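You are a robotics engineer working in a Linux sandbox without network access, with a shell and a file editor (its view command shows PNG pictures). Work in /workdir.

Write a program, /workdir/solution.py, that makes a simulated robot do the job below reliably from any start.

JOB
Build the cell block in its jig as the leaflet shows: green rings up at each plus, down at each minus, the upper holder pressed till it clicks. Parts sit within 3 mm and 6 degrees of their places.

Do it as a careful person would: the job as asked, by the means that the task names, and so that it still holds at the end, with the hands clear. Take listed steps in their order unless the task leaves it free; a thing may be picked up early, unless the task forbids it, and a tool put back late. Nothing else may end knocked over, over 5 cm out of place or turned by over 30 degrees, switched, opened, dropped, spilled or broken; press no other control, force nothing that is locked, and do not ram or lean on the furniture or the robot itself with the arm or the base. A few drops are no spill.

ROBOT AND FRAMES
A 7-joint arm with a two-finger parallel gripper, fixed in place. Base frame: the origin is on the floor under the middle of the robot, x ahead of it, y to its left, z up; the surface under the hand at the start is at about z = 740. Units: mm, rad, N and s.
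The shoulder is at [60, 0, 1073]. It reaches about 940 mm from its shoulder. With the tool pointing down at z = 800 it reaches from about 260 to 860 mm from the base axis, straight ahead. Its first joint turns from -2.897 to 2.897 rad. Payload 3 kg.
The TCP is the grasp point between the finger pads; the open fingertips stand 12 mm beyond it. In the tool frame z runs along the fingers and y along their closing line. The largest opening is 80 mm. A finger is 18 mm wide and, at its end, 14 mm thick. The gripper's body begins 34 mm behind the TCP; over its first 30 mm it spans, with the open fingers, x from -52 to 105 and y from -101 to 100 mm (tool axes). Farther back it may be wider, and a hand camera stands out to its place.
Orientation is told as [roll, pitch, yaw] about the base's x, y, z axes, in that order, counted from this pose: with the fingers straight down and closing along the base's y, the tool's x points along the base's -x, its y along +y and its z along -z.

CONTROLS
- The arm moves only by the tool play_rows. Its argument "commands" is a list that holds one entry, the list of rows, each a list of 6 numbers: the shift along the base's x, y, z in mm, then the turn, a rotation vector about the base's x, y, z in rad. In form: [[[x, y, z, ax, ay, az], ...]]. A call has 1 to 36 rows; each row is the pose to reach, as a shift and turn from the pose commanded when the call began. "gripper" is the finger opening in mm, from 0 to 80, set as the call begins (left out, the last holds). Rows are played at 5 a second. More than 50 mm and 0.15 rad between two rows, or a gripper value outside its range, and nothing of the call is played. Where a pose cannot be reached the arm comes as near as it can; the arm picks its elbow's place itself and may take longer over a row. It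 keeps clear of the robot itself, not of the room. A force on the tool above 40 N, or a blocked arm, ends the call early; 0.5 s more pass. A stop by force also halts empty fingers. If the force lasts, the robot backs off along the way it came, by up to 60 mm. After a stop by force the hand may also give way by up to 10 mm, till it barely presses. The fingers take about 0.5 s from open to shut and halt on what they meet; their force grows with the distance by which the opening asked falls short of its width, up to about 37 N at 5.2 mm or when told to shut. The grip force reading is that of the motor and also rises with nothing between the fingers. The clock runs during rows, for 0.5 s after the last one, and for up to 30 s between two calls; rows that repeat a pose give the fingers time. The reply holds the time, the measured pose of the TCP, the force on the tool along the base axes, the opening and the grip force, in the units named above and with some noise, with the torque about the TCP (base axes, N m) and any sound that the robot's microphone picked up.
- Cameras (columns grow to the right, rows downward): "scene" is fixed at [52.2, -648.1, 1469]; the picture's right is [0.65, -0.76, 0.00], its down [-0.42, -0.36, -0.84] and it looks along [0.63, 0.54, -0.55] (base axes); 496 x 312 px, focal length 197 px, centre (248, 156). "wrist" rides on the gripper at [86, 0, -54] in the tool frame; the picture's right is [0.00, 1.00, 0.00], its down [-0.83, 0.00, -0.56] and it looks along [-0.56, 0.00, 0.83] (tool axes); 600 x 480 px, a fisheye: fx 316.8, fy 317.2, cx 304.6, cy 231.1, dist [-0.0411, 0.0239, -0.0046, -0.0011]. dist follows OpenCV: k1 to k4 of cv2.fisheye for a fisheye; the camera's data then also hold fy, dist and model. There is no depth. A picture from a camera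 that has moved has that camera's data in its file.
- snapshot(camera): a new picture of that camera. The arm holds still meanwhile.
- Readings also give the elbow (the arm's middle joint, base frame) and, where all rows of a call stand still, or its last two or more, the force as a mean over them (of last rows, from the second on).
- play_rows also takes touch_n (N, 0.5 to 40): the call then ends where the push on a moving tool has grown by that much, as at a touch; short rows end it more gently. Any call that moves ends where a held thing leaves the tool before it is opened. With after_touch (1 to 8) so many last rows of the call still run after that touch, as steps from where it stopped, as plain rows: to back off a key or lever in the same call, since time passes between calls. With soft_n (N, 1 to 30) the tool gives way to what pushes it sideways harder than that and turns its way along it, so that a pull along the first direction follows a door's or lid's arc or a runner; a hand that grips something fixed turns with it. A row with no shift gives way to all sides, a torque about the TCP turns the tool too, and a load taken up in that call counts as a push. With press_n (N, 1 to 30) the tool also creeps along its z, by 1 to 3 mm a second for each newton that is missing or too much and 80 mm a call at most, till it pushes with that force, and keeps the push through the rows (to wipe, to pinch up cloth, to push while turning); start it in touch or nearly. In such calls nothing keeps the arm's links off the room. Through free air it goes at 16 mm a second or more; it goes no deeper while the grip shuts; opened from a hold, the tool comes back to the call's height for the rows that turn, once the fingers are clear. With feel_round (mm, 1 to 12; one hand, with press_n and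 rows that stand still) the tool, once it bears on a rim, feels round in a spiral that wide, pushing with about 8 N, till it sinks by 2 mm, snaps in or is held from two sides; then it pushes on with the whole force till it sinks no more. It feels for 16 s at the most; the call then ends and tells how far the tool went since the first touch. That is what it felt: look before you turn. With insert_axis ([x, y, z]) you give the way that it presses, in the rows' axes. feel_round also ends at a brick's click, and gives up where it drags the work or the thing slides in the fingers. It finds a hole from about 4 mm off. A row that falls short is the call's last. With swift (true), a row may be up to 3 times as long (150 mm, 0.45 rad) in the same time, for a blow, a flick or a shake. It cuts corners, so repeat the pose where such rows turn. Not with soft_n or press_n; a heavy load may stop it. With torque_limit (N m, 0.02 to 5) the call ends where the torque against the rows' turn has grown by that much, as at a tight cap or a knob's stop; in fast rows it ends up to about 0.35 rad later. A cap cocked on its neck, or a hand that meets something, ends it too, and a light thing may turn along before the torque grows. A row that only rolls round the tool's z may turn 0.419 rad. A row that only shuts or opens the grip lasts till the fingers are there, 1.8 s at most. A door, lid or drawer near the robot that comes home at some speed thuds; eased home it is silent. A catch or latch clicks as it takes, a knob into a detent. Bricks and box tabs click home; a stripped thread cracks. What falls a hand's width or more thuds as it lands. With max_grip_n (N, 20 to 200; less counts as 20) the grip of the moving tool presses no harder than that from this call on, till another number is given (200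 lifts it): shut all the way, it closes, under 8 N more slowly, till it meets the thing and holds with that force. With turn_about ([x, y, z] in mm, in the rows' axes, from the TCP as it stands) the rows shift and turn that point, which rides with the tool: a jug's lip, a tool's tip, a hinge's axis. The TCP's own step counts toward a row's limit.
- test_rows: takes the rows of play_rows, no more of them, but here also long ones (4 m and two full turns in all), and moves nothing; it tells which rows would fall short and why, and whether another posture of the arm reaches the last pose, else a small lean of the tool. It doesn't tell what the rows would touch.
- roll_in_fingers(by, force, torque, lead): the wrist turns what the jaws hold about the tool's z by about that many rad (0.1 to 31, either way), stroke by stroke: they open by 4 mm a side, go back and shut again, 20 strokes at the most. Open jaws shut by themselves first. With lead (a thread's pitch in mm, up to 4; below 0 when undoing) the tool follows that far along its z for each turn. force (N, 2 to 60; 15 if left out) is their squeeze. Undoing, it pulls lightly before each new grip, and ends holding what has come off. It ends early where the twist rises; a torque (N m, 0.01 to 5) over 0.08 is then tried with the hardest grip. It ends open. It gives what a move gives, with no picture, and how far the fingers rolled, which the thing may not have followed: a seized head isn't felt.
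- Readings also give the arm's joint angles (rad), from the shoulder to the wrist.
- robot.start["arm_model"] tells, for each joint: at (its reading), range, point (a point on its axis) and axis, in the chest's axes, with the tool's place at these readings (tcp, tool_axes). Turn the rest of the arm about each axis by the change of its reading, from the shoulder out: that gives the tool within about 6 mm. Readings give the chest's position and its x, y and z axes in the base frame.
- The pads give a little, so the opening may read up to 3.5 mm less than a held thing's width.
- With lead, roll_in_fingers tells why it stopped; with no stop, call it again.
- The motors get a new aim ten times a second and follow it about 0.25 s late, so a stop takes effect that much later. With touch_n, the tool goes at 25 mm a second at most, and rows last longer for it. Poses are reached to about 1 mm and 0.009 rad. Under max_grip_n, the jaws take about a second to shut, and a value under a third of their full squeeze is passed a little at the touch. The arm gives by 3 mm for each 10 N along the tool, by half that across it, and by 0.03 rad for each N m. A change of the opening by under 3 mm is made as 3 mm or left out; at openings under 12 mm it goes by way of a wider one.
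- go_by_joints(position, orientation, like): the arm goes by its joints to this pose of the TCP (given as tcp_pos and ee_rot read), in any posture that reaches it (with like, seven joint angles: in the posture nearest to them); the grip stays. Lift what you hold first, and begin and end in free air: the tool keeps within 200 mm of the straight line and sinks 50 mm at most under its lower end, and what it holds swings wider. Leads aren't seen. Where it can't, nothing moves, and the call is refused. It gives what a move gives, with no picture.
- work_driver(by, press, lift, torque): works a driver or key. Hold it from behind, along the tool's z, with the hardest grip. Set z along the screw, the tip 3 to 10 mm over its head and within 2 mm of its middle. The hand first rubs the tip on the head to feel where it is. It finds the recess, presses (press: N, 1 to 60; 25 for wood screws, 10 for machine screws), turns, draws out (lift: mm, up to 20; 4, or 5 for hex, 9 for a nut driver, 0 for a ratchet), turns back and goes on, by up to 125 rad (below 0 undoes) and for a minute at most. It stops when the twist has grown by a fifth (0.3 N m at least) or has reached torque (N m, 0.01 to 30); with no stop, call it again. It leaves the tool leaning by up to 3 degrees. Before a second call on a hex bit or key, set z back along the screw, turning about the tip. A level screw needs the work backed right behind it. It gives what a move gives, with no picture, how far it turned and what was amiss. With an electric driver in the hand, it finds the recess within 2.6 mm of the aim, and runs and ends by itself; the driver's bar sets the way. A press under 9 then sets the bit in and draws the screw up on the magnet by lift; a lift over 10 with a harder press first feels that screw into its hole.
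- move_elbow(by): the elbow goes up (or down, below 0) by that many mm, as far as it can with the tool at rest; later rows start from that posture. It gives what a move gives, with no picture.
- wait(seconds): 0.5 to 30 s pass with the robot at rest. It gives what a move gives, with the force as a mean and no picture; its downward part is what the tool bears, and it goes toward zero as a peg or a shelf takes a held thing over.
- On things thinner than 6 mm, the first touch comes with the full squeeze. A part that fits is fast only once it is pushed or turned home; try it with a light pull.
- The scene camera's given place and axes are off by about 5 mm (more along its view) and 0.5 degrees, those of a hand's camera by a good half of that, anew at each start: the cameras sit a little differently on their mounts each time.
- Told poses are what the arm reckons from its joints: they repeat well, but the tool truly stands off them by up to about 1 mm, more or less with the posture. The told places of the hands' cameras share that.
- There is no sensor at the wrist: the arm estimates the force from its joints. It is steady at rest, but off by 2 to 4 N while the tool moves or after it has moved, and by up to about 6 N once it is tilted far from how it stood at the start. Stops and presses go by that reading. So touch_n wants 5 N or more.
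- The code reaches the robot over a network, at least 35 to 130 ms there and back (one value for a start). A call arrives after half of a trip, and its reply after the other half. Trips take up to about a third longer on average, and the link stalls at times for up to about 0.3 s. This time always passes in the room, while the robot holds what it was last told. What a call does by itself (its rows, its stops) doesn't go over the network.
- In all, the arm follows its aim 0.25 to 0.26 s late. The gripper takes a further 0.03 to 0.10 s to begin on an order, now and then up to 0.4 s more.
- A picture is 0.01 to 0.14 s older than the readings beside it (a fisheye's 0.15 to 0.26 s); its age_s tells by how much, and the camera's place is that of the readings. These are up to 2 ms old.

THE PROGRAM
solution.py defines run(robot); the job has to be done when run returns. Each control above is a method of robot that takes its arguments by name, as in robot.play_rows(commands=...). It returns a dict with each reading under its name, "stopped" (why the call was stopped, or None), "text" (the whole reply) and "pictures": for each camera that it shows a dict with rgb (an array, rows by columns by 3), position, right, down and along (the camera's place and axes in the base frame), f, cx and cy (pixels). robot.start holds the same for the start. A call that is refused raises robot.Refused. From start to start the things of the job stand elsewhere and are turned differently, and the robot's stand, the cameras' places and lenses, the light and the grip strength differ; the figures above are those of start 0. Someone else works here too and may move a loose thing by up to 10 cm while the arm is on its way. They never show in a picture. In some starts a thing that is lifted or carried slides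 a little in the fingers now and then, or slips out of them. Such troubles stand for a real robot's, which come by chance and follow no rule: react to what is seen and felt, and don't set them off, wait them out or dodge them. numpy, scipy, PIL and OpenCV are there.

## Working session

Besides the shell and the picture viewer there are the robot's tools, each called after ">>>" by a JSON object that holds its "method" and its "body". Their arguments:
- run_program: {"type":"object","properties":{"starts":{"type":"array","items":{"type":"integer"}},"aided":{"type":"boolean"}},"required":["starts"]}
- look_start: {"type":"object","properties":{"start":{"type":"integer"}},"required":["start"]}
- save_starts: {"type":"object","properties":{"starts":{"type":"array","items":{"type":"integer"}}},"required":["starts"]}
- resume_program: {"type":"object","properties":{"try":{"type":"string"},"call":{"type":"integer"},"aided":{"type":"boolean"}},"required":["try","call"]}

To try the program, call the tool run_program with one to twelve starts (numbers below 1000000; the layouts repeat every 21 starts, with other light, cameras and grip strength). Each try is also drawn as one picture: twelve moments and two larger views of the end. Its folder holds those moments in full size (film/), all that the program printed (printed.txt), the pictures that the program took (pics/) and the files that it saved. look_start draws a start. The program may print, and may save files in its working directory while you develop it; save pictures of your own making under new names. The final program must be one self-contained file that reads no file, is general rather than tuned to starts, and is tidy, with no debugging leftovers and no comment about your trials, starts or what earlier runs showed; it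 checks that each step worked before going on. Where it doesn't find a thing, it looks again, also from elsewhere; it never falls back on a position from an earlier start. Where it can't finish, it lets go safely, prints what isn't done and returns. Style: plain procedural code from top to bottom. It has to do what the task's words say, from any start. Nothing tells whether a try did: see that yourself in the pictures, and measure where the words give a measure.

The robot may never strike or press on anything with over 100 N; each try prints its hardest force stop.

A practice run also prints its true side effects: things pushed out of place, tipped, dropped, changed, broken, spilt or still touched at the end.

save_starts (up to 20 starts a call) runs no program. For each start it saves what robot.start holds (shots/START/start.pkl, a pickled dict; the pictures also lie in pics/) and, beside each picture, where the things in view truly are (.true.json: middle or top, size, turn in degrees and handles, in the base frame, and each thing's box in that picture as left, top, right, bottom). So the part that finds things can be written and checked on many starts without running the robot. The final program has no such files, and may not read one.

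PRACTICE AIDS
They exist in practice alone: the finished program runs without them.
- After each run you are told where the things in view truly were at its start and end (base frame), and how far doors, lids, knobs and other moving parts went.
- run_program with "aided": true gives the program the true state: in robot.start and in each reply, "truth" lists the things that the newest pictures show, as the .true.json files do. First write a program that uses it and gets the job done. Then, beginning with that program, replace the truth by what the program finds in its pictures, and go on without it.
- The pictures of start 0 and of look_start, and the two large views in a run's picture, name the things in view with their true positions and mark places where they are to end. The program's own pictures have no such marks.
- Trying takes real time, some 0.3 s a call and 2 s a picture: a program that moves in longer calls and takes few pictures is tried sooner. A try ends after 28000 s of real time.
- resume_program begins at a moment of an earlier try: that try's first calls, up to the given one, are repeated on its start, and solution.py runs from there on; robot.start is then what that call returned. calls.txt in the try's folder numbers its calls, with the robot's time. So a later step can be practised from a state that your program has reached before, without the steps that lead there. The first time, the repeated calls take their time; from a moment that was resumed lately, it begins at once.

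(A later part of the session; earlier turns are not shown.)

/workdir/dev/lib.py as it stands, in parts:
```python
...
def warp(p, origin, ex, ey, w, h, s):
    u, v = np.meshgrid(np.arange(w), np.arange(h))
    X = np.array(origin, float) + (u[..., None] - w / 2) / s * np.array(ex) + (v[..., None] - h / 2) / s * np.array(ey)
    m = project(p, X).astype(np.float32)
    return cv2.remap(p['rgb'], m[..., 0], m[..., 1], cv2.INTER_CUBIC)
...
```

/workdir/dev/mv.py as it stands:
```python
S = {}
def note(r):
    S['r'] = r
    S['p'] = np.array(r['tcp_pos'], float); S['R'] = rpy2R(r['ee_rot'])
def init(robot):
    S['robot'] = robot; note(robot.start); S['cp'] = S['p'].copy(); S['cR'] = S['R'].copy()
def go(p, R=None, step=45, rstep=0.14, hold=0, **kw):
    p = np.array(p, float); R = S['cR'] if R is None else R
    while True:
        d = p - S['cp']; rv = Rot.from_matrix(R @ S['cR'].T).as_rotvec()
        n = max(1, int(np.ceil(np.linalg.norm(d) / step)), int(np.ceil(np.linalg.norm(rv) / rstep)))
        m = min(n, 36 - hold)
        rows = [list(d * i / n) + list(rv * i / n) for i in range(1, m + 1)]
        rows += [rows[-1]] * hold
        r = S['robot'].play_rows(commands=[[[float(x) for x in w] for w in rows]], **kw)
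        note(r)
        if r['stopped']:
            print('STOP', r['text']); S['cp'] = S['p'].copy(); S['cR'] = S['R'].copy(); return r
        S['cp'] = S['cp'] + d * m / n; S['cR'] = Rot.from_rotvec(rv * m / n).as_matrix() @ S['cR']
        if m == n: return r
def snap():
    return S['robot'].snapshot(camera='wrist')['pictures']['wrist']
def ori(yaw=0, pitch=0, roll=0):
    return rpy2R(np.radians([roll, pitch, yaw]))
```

View /workdir/dev/a.png

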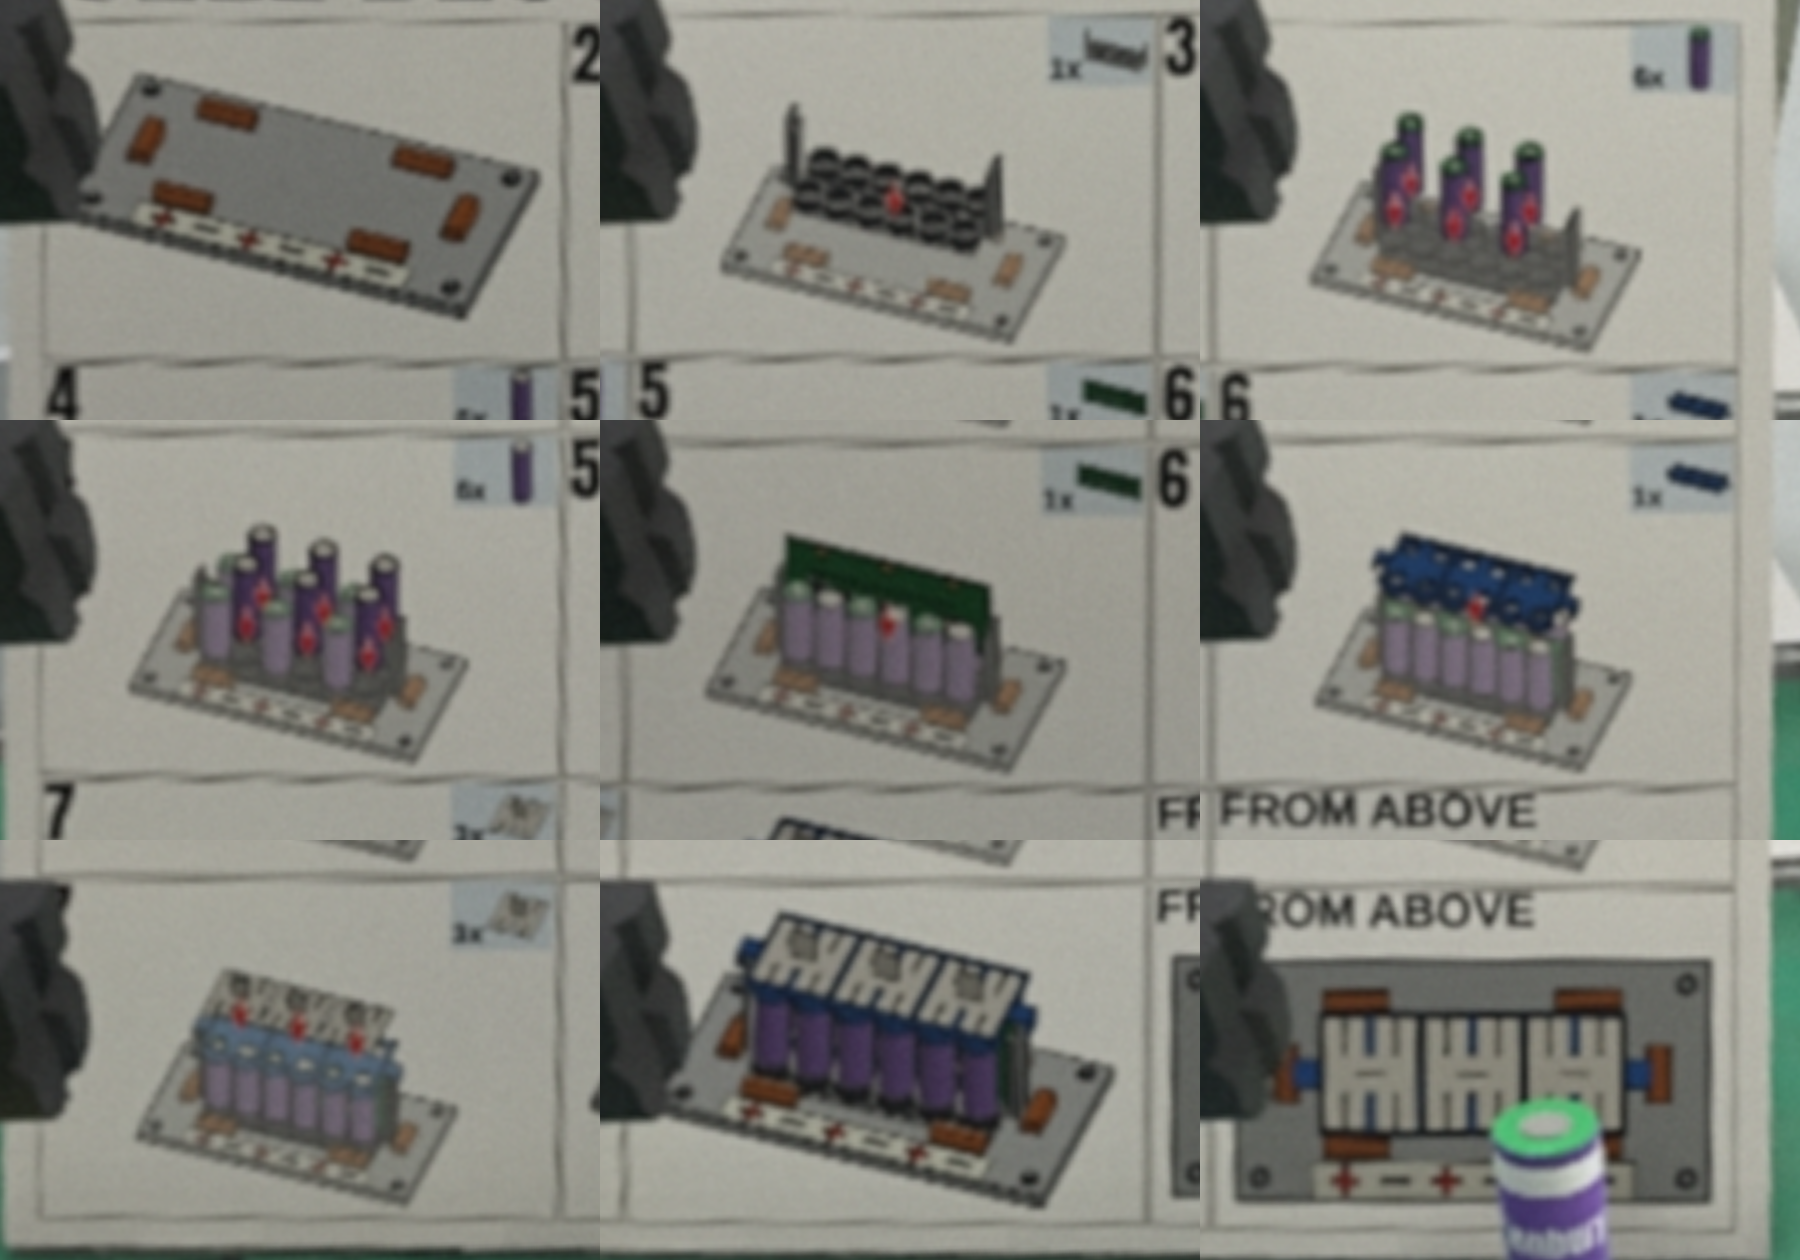

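```bash
cd /workdir; python3 - <<'EOF'
s=open('dev/mv.py').read()
s=s.replace("""        if m == n: return r
""","""        if np.linalg.norm(S['cp']-S['p'])>4 and not kw.get('press_n'):
            print('SHORT', p, r['text']); S['cp'] = S['p'].copy(); S['cR'] = S['R'].copy(); return r
        if m == n: return r
""")
s+='''
def view(target, yaw, pitch, dist, up=12):
    """camera looks at the target, which shows `up` degrees above the picture's middle"""
    R = ori(yaw, pitch); a = np.radians(34.2 - up)
    d = R @ np.array([-np.sin(a), 0, np.cos(a)])
    return np.array(target) - d * dist - R @ np.array([86, 0, -54]), R
'''
open('dev/mv.py','w').write(s)
EOF
cat > dev/ex1.py <<'EOF'
def shot(tag,target,yaw,pitch,dist,up=12,zmin=835):
    p,R=view(target,yaw,pitch,dist,up)
    while p[2]<zmin: dist+=5; p,R=view(target,yaw,pitch,dist,up)
    r=go(p,R,hold=2); q=snap(); S.setdefault('L',[]).append((tag,q)); print(tag,yaw,pitch,dist,r['tcp_pos'],r['ee_rot'])
def run(robot):
    init(robot)
    go([600,200,1000], ori(0,0))
    for yaw,pitch,dist in ((0,0,220),(0,15,220),(0,-20,220),(60,0,220),(110,0,220),(-60,0,220),(-100,0,220),(-100,15,170),(0,15,170)):
        shot('jig',[600,140,750],yaw,pitch,dist)
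    for yaw,pitch,dist in ((16,20,160),(16,-10,160),(16,-35,170),(-74,20,150),(-74,-10,150),(-74,-35,170),(-30,-25,170),(60,-25,170),(106,10,150),(106,-25,170)):
        shot('low',[749,282,765],yaw,pitch,dist)
    for yaw,pitch,dist in ((-15,20,150),(-15,-10,150),(-15,-35,150),(-105,10,150),(-105,-25,150),(-60,-30,150),(60,-20,160)):
        shot('up',[745,105,752],yaw,pitch,dist)
    go([600,300,950], ori(0,0))
    for yaw,pitch,dist in ((75,-20,200),(75,-45,170),(40,-40,190),(-15,-30,220),(30,-10,180)):
        shot('board',[703,608,785],yaw,pitch,dist,zmin=850)
    go([600,300,950], ori(0,0))
    go([500,-150,950], ori(0,0))
    for yaw,pitch,dist in ((40,20,110),(40,-20,110),(40,-40,120),(-50,-20,110),(-50,-40,120)):
        shot('ni',[547,-166,745],yaw,pitch,dist,zmin=800 if yaw>100 else 800)
    go([600,100,1000], ori(0,0))
    for p,pi in (([800,140,950],-45),([850,140,950],-55),([890,140,940],-60),([860,140,890],-50)):
        r=go(p,ori(-9,pi)); q=snap(); S['L'].append(('leaf',q)); print(r['tcp_pos'],r['ee_rot'])
    go([700,140,1000],ori(0,0))
    pickle.dump(S['L'],open('views.pkl','wb'))
EOF
cat dev/lib.py dev/mv.py dev/ex1.py > solution.py
```

```text
(no output)
```

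>>> {"method": "run_program", "body": {"starts": [0], "aided": true}}

```text
start 0: the program ran to its end; ended at 111 s after 86 calls; force stops 0; side effects: none; picture: runs/005_start0/film.png
truly, at the start (base frame, mm): black lower holder middle [749.0, 282.0, 776.0], turned 16.0 degrees; green sensing board middle [703.0, 608.0, 781.0], turned -15.0 degrees; banded cell middle [726.0, -148.0, 781.0], turned 20.0 degrees; banded cell middle [644.0, -8.0, 775.0], turned 143.0 degrees; banded cell middle [726.0, -194.0, 781.0], turned 114.0 degrees; banded cell middle [680.0, -194.0, 781.0], turned 67.0 degrees; banded cell middle [833.0, 10.0, 775.0], turned -86.0 degrees; banded cell middle [572.0, 315.0, 775.0], turned -113.0 degrees; banded cell middle [680.0, -102.0, 781.0], turned -121.0 degrees; banded cell middle [789.0, 387.0, 781.0], turned -152.0 degrees; banded cell middle [776.0, 431.0, 781.0], turned 114.0 degrees; banded cell middle [654.0, 520.0, 775.0], turned -4.0 degrees; banded cell middle [732.0, 418.0, 781.0], turned 67.0 degrees; banded cell middle [763.0, 475.0, 781.0], turned 20.0 degrees; tabbed nickel plate middle [602.0, -401.0, 750.0], turned -99.0 degrees; tabbed nickel plate middle [547.0, -166.0, 750.0], turned 130.0 degrees
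truly, at the end (base frame, mm): black lower holder middle [749.0, 282.0, 776.0], turned 16.0 degrees; green sensing board middle [703.0, 608.0, 781.0], turned -15.0 degrees; banded cell middle [726.0, -148.0, 781.0], turned 20.0 degrees; banded cell middle [644.0, -8.0, 775.0], turned 143.0 degrees; banded cell middle [726.0, -194.0, 781.0], turned 114.0 degrees; banded cell middle [680.0, -194.0, 781.0], turned 67.0 degrees; banded cell middle [833.0, 10.0, 775.0], turned -86.0 degrees; banded cell middle [572.0, 315.0, 775.0], turned -113.0 degrees; banded cell middle [680.0, -102.0, 781.0], turned -121.0 degrees; banded cell middle [789.0, 387.0, 781.0], turned -152.0 degrees; banded cell middle [776.0, 431.0, 781.0], turned 114.0 degrees; banded cell middle [654.0, 520.0, 775.0], turned -4.0 degrees; banded cell middle [732.0, 418.0, 781.0], turned 67.0 degrees; banded cell middle [763.0, 475.0, 781.0], turned 20.0 degrees; tabbed nickel plate middle [602.0, -401.0, 750.0], turned -99.0 degrees; tabbed nickel plate middle [547.0, -166.0, 750.0], turned 130.0 degrees
6 10 150 [737.2, 323.8, 843.7] [-0.002, 0.174, 1.852]
low 106 -25 170 [756.2, 258.5, 868.3] [0.0, -0.433, 1.848]
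SHORT [799.10197801  90.50341868 836.72124736] t: 52.6
tcp_pos: [795.3, 98.8, 838.2]
ee_rot: [0.047, 0.323, -0.134]
contact_force: [1.5, 0.7, 0.3]
torque: [0.04, 0.13, -0.14]
opening: 80.1
gripper_force: 0.1
joint angles: [0.04, 1.321, 0.202, 0.499, -0.072, 1.63, 0.271]
elbow: [384.9, 30.0, 1073.0]
out of reach, approached as far as the arm can: row 16 (row 16: the arm is stretched; short by 10.0 mm and 0.122 rad)
joints allow a turn about the tool's z of: [1.745, -4.014]
chest position: [-0.1, -0.1, 1073.0]
chest axes: [[1.0, 0.0, 0.0], [0.0, 1.0, 0.0], [0.0, 0.0, 1.0]]
up -15 20 165 [795.3, 98.8, 838.2] [0.047, 0.323, -0.134]
up -15 -10 150 [759.5, 101.2, 841.5] [-0.001, -0.18, -0.264]
up -15 -35 150 [721.5, 111.4, 839.0] [-0.005, -0.614, -0.266]
up -105 10 155 [734.5, 63.8, 836.0] [0.0, 0.169, -1.836]
up -105 -25 150 [747.3, 113.9, 841.6] [-0.002, -0.437, -1.838]
up -60 -30 150 [736.8, 120.0, 840.8] [0.002, -0.524, -1.054]
up 60 -20 160 [741.2, 97.1, 850.0] [-0.002, -0.351, 1.045]
board 75 -20 200 [693.9, 573.7, 912.4] [-0.004, -0.351, 1.309]
board 75 -45 170 [688.4, 552.3, 874.4] [0.0, -0.786, 1.302]
board 40 -40 190 [651.4, 564.1, 887.5] [0.0, -0.703, 0.698]
board -15 -30 220 [632.5, 624.9, 916.2] [-0.003, -0.527, -0.263]
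SHORT [701.40022475 607.07636933 899.06889452] t: 81.9
tcp_pos: [646.9, 620.9, 912.5]
ee_rot: [-0.021, -0.454, -0.089]
contact_force: [-1.8, 0.2, 0.3]
torque: [-0.2, -0.18, 0.01]
opening: 80.1
gripper_force: 0.0
joint angles: [0.963, 1.306, -0.274, 0.48, -0.141, 1.14, 1.059]
elbow: [263.9, 255.1, 1079.0]
out of reach, approached as far as the arm can: row 2 (row 2: the arm is stretched; short by 6.0 mm and 0.052 rad)
joints allow a turn about the tool's z of: [1.047, -4.712]
chest position: [-0.1, -0.1, 1073.0]
chest axes: [[1.0, -0.0001, 0.0], [0.0001, 1.0, 0.0], [0.0, 0.0, 1.0]]
board 30 -10 180 [646.9, 620.9, 912.5] [-0.021, -0.454, -0.089]
ni 40 20 140 [590.2, -129.3, 805.0] [-0.004, 0.347, 0.698]
ni 40 -20 110 [566.5, -149.9, 805.5] [-0.003, -0.349, 0.7]
ni 40 -40 120 [542.9, -169.9, 815.8] [-0.007, -0.7, 0.703]
ni -50 -20 110 [563.3, -185.5, 805.7] [-0.002, -0.349, -0.869]
ni -50 -40 120 [543.4, -162.1, 815.1] [0.002, -0.7, -0.876]
[799.5, 139.9, 950.2] [-0.005, -0.785, -0.154]
[850.2, 140.1, 949.8] [-0.005, -0.956, -0.154]
[890.1, 139.3, 939.5] [-0.003, -1.047, -0.157]
[859.5, 139.1, 891.2] [-0.005, -0.874, -0.155]
```

```bash
cd /workdir; ls runs/005_start0; cat > dev/show.py <<'EOF'
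import sys,pickle,cv2,numpy as np
L=pickle.load(open(sys.argv[1],'rb')); idx=eval(sys.argv[2]); cols=int(sys.argv[3]); sc=float(sys.argv[4]); g=float(sys.argv[5]) if len(sys.argv)>5 else 1
crop=eval(sys.argv[6]) if len(sys.argv)>6 else (0,0,600,480)
ims=[]
for i in idx:
    im=L[i][1]['rgb'][crop[1]:crop[3],crop[0]:crop[2],::-1]
    im=(255*(im/255.)**g).astype(np.uint8)
    im=cv2.resize(im,None,fx=sc,fy=sc,interpolation=cv2.INTER_CUBIC)
    cv2.putText(im,f'{i} {L[i][0]}',(5,18),0,0.6,(0,0,255),2); ims.append(im)
while len(ims)%cols: ims.append(np.zeros_like(ims[0]))
cv2.imwrite('dev/a.png',np.vstack([np.hstack(ims[i:i+cols]) for i in range(0,len(ims),cols)]))
EOF
cp runs/005_start0/views.pkl dev/v5.pkl; python3 dev/show.py dev/v5.pkl "range(9,19)" 4 1.1 0.55 "(100,0,500,380)"
```

```text
calls.txt
film
film.png
pics
printed.txt
solution.py
views.pkl
```

View /workdir/dev/a.png

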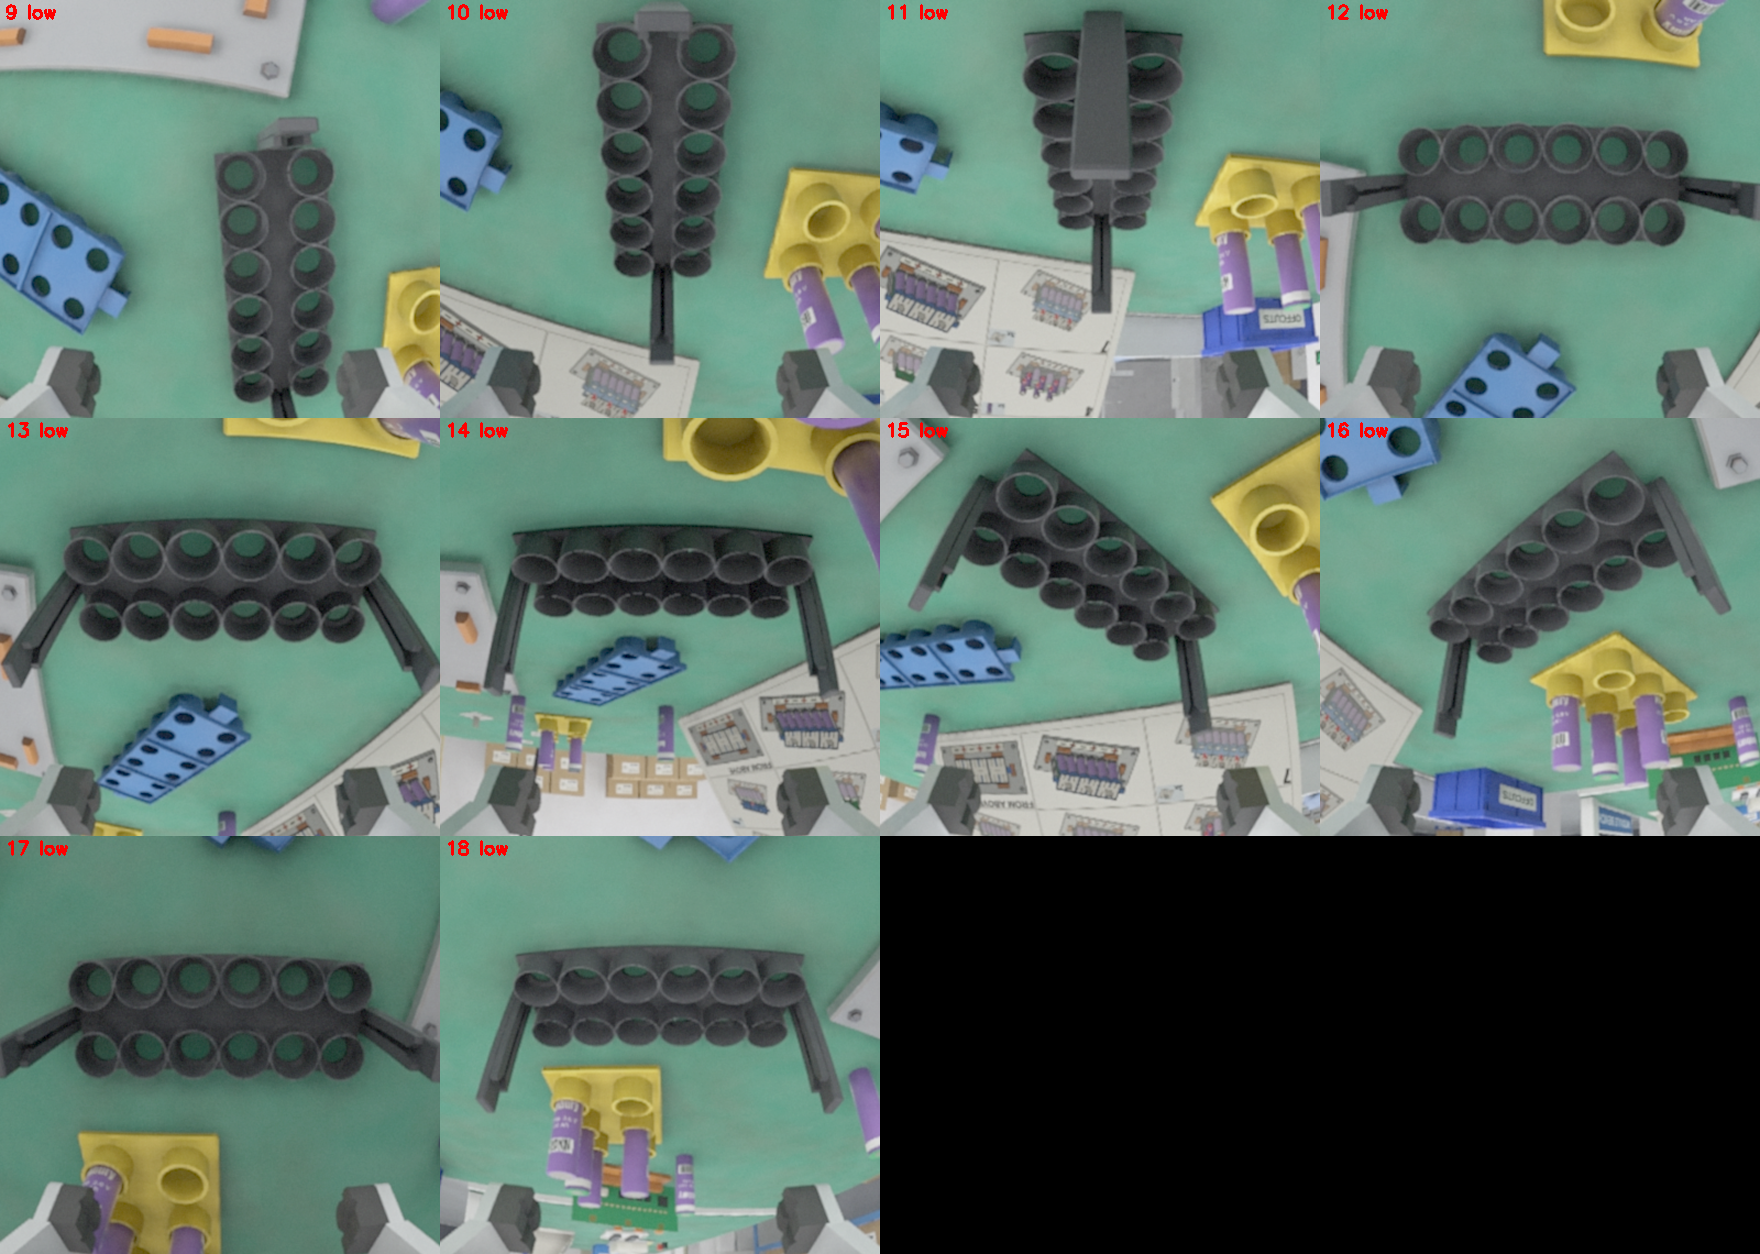

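```bash
cd /workdir; python3 dev/show.py dev/v5.pkl "[20,21,22,23,24,25,26,27,28,32,33,35]" 4 1.2 0.7 "(110,20,490,330)"; cp dev/a.png dev/b.png;  python3 dev/show.py dev/v5.pkl "[37,38,39]" 3 1.2 0.7 "(50,0,550,350)"
```

```text
(no output)
```

View /workdir/dev/b.png

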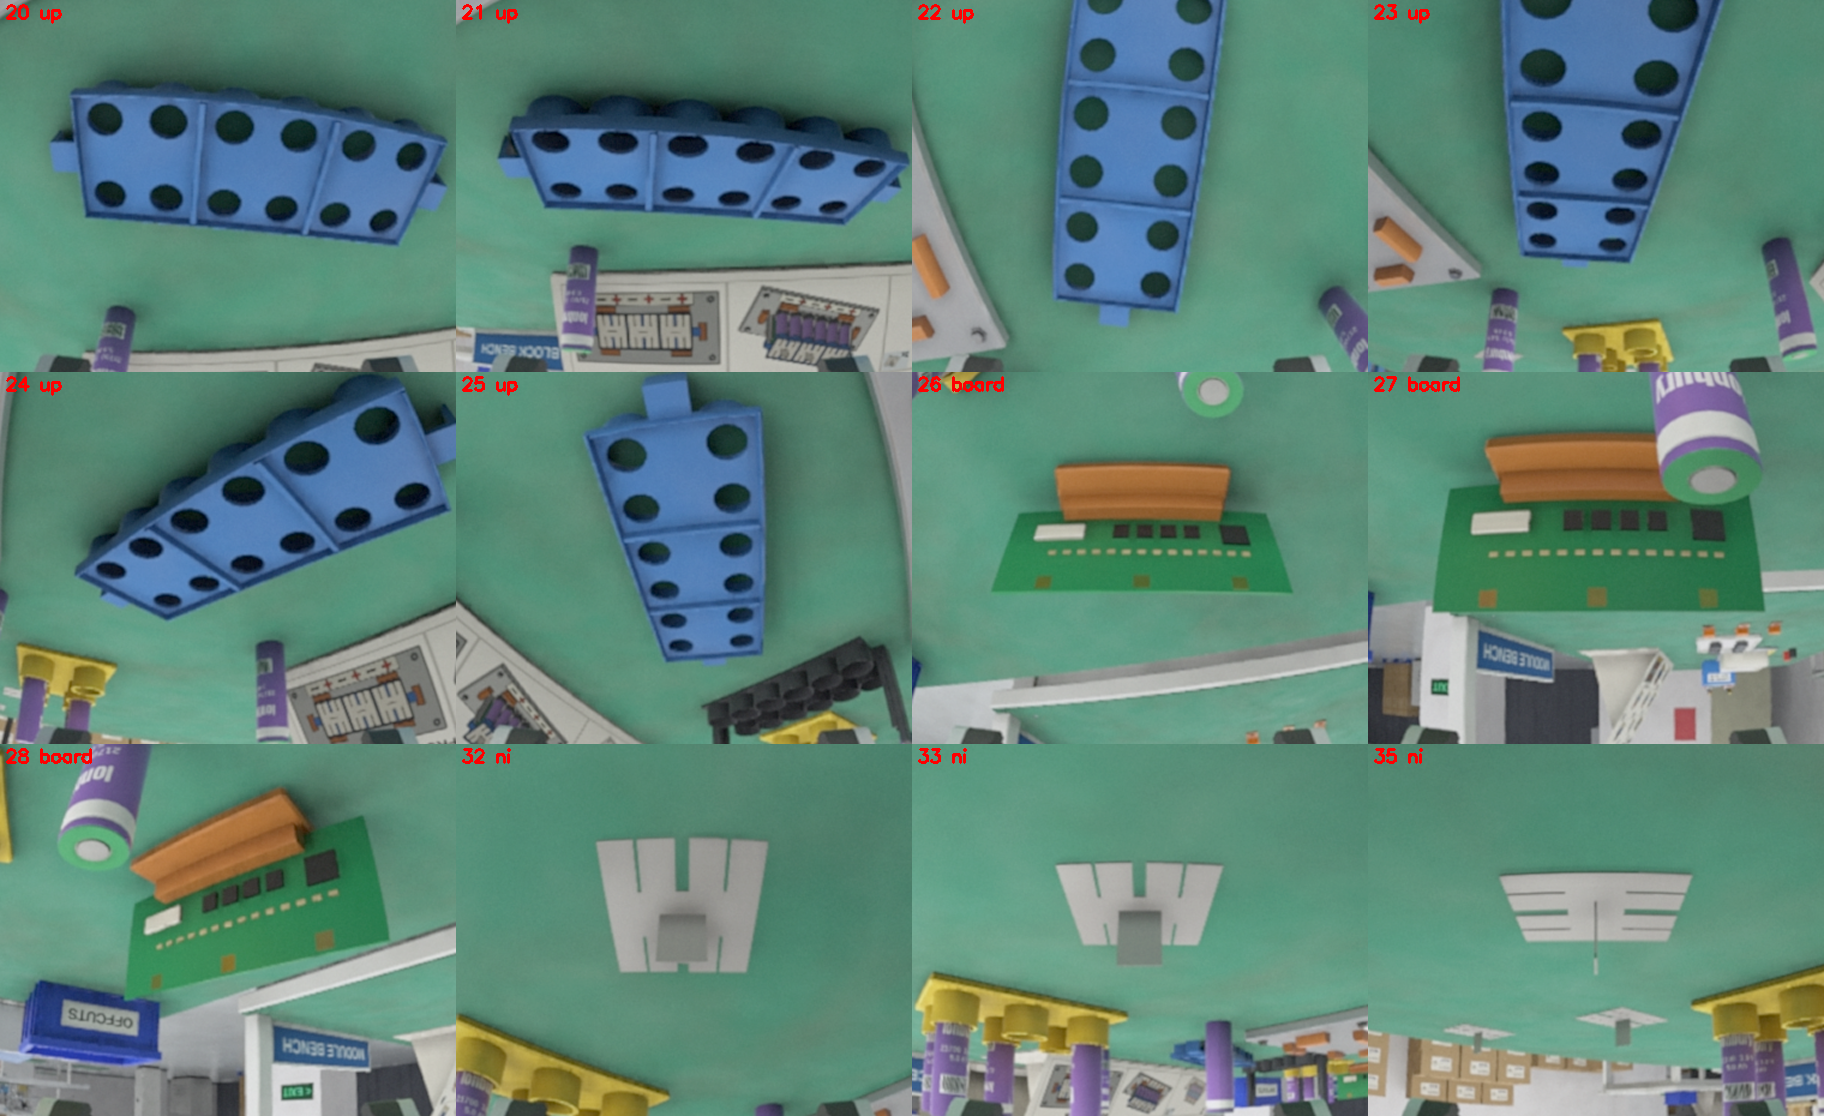

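View /workdir/dev/a.png

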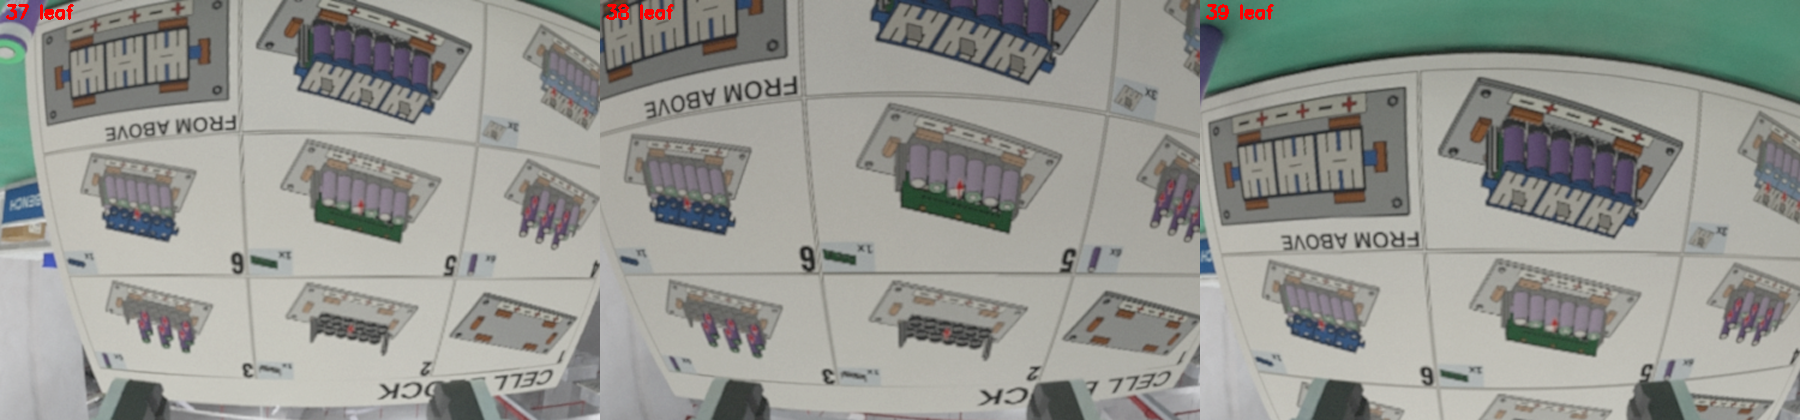

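```bash
cd /workdir; python3 -c "
import pickle,cv2,numpy as np
L=pickle.load(open('dev/v5.pkl','rb'))
def c(i,x0,y0,x1,y1,s):
    im=L[i][1]['rgb'][y0:y1,x0:x1,::-1][::-1,::-1]
    im=(255*np.clip(im/170.,0,1)**0.7).astype(np.uint8)
    return cv2.resize(im,(900,640),interpolation=cv2.INTER_LANCZOS4)
a=c(38,250,80,450,222,4); b=c(38,225,195,285,238,4); d=c(39,235,55,465,215,4); e=c(39,50,65,230,193,4)
cv2.imwrite('dev/a.png',np.vstack([np.hstack([a,b]),np.hstack([d,e])]))
"
```

```text
(no output)
```

View /workdir/dev/a.png

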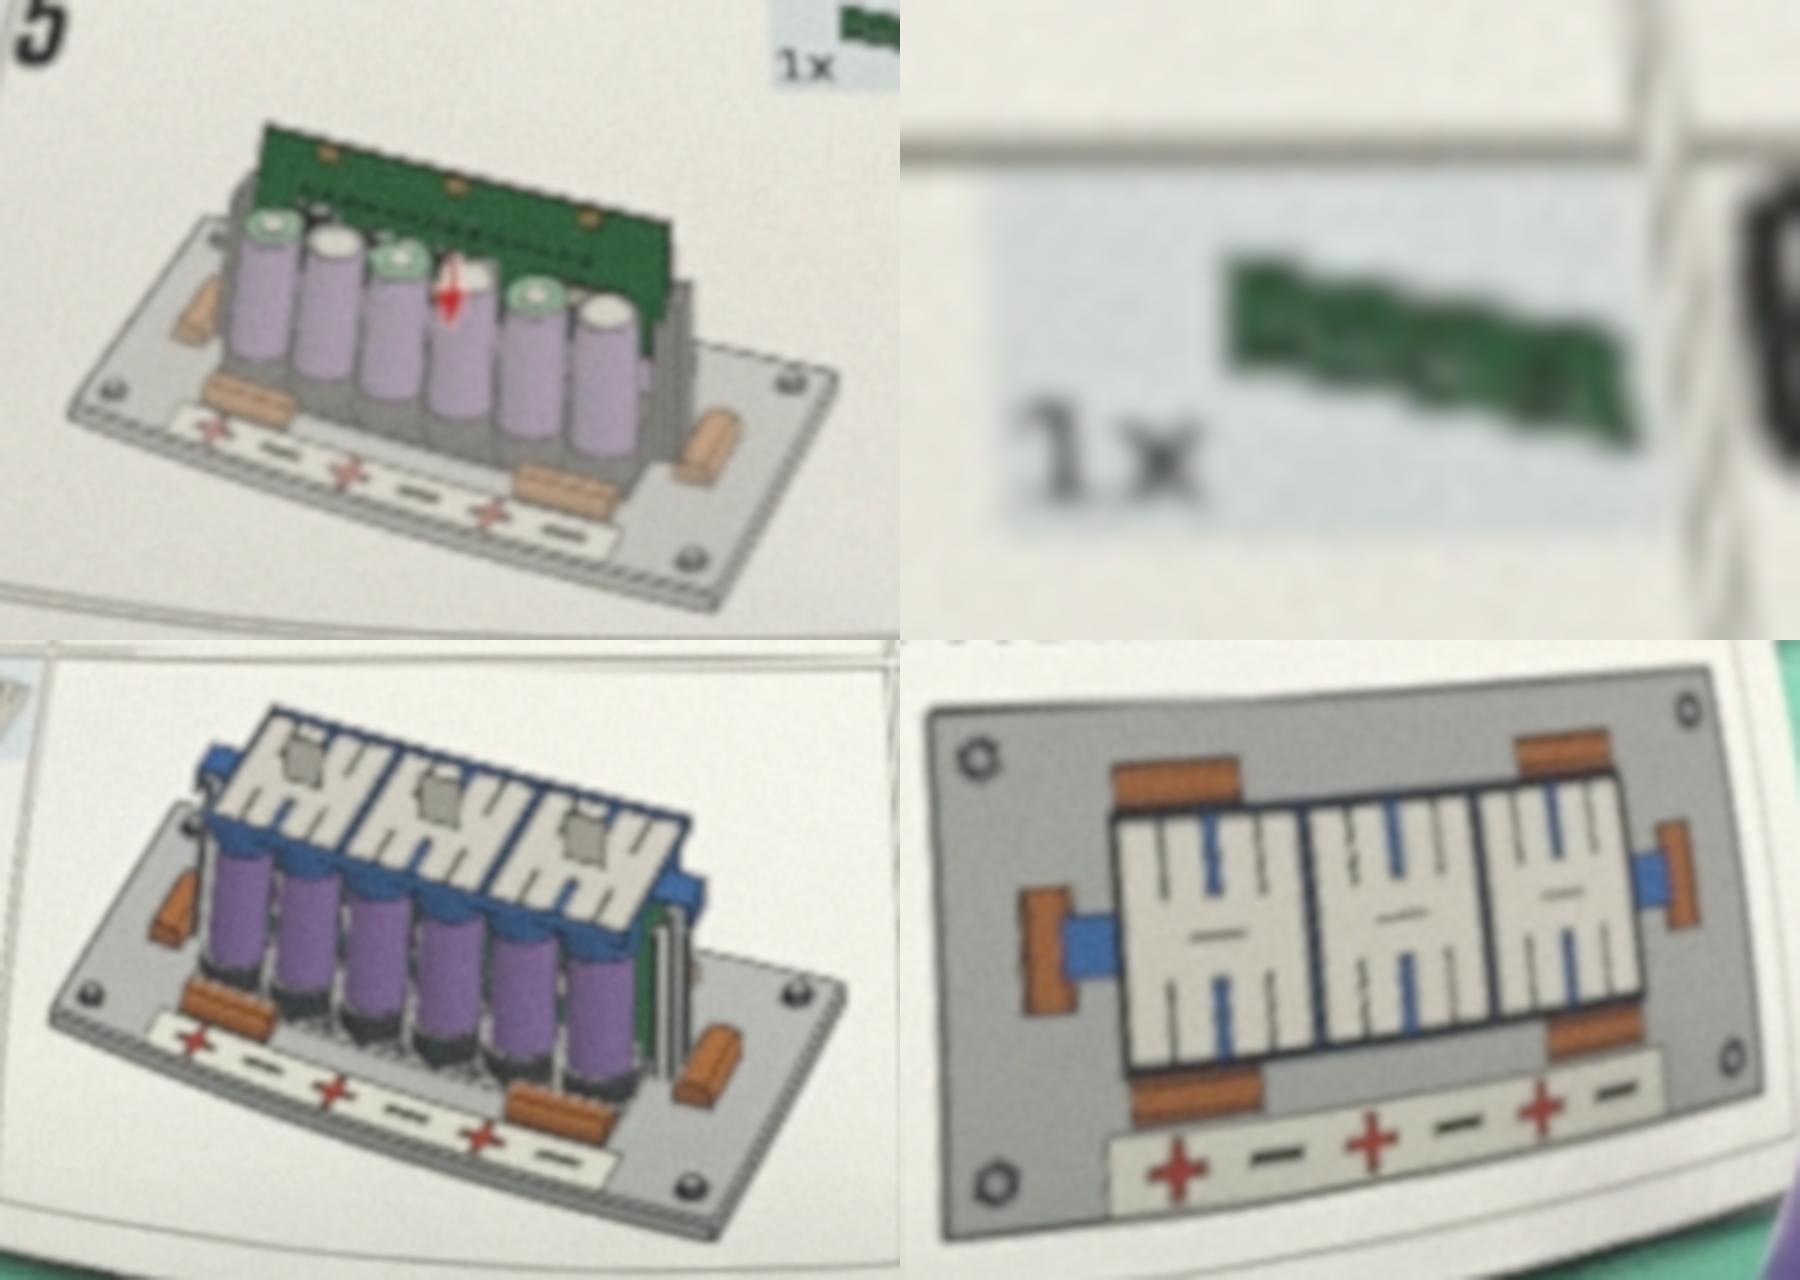

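```bash
cd /workdir; python3 -c "
import sys; sys.path.insert(0,'dev')
from lib import *
L=pickle.load(open('dev/v5.pkl','rb'))
ims=[warp(L[i][1],[600,140,748],[0,-1,0],[-1,0,0],900,520,3.5)[...,::-1] for i in (8,2,3,5)]
cv2.imwrite('dev/a.png',np.vstack([np.hstack(ims[:2]),np.hstack(ims[2:])]))
"
```

```text
(no output)
```

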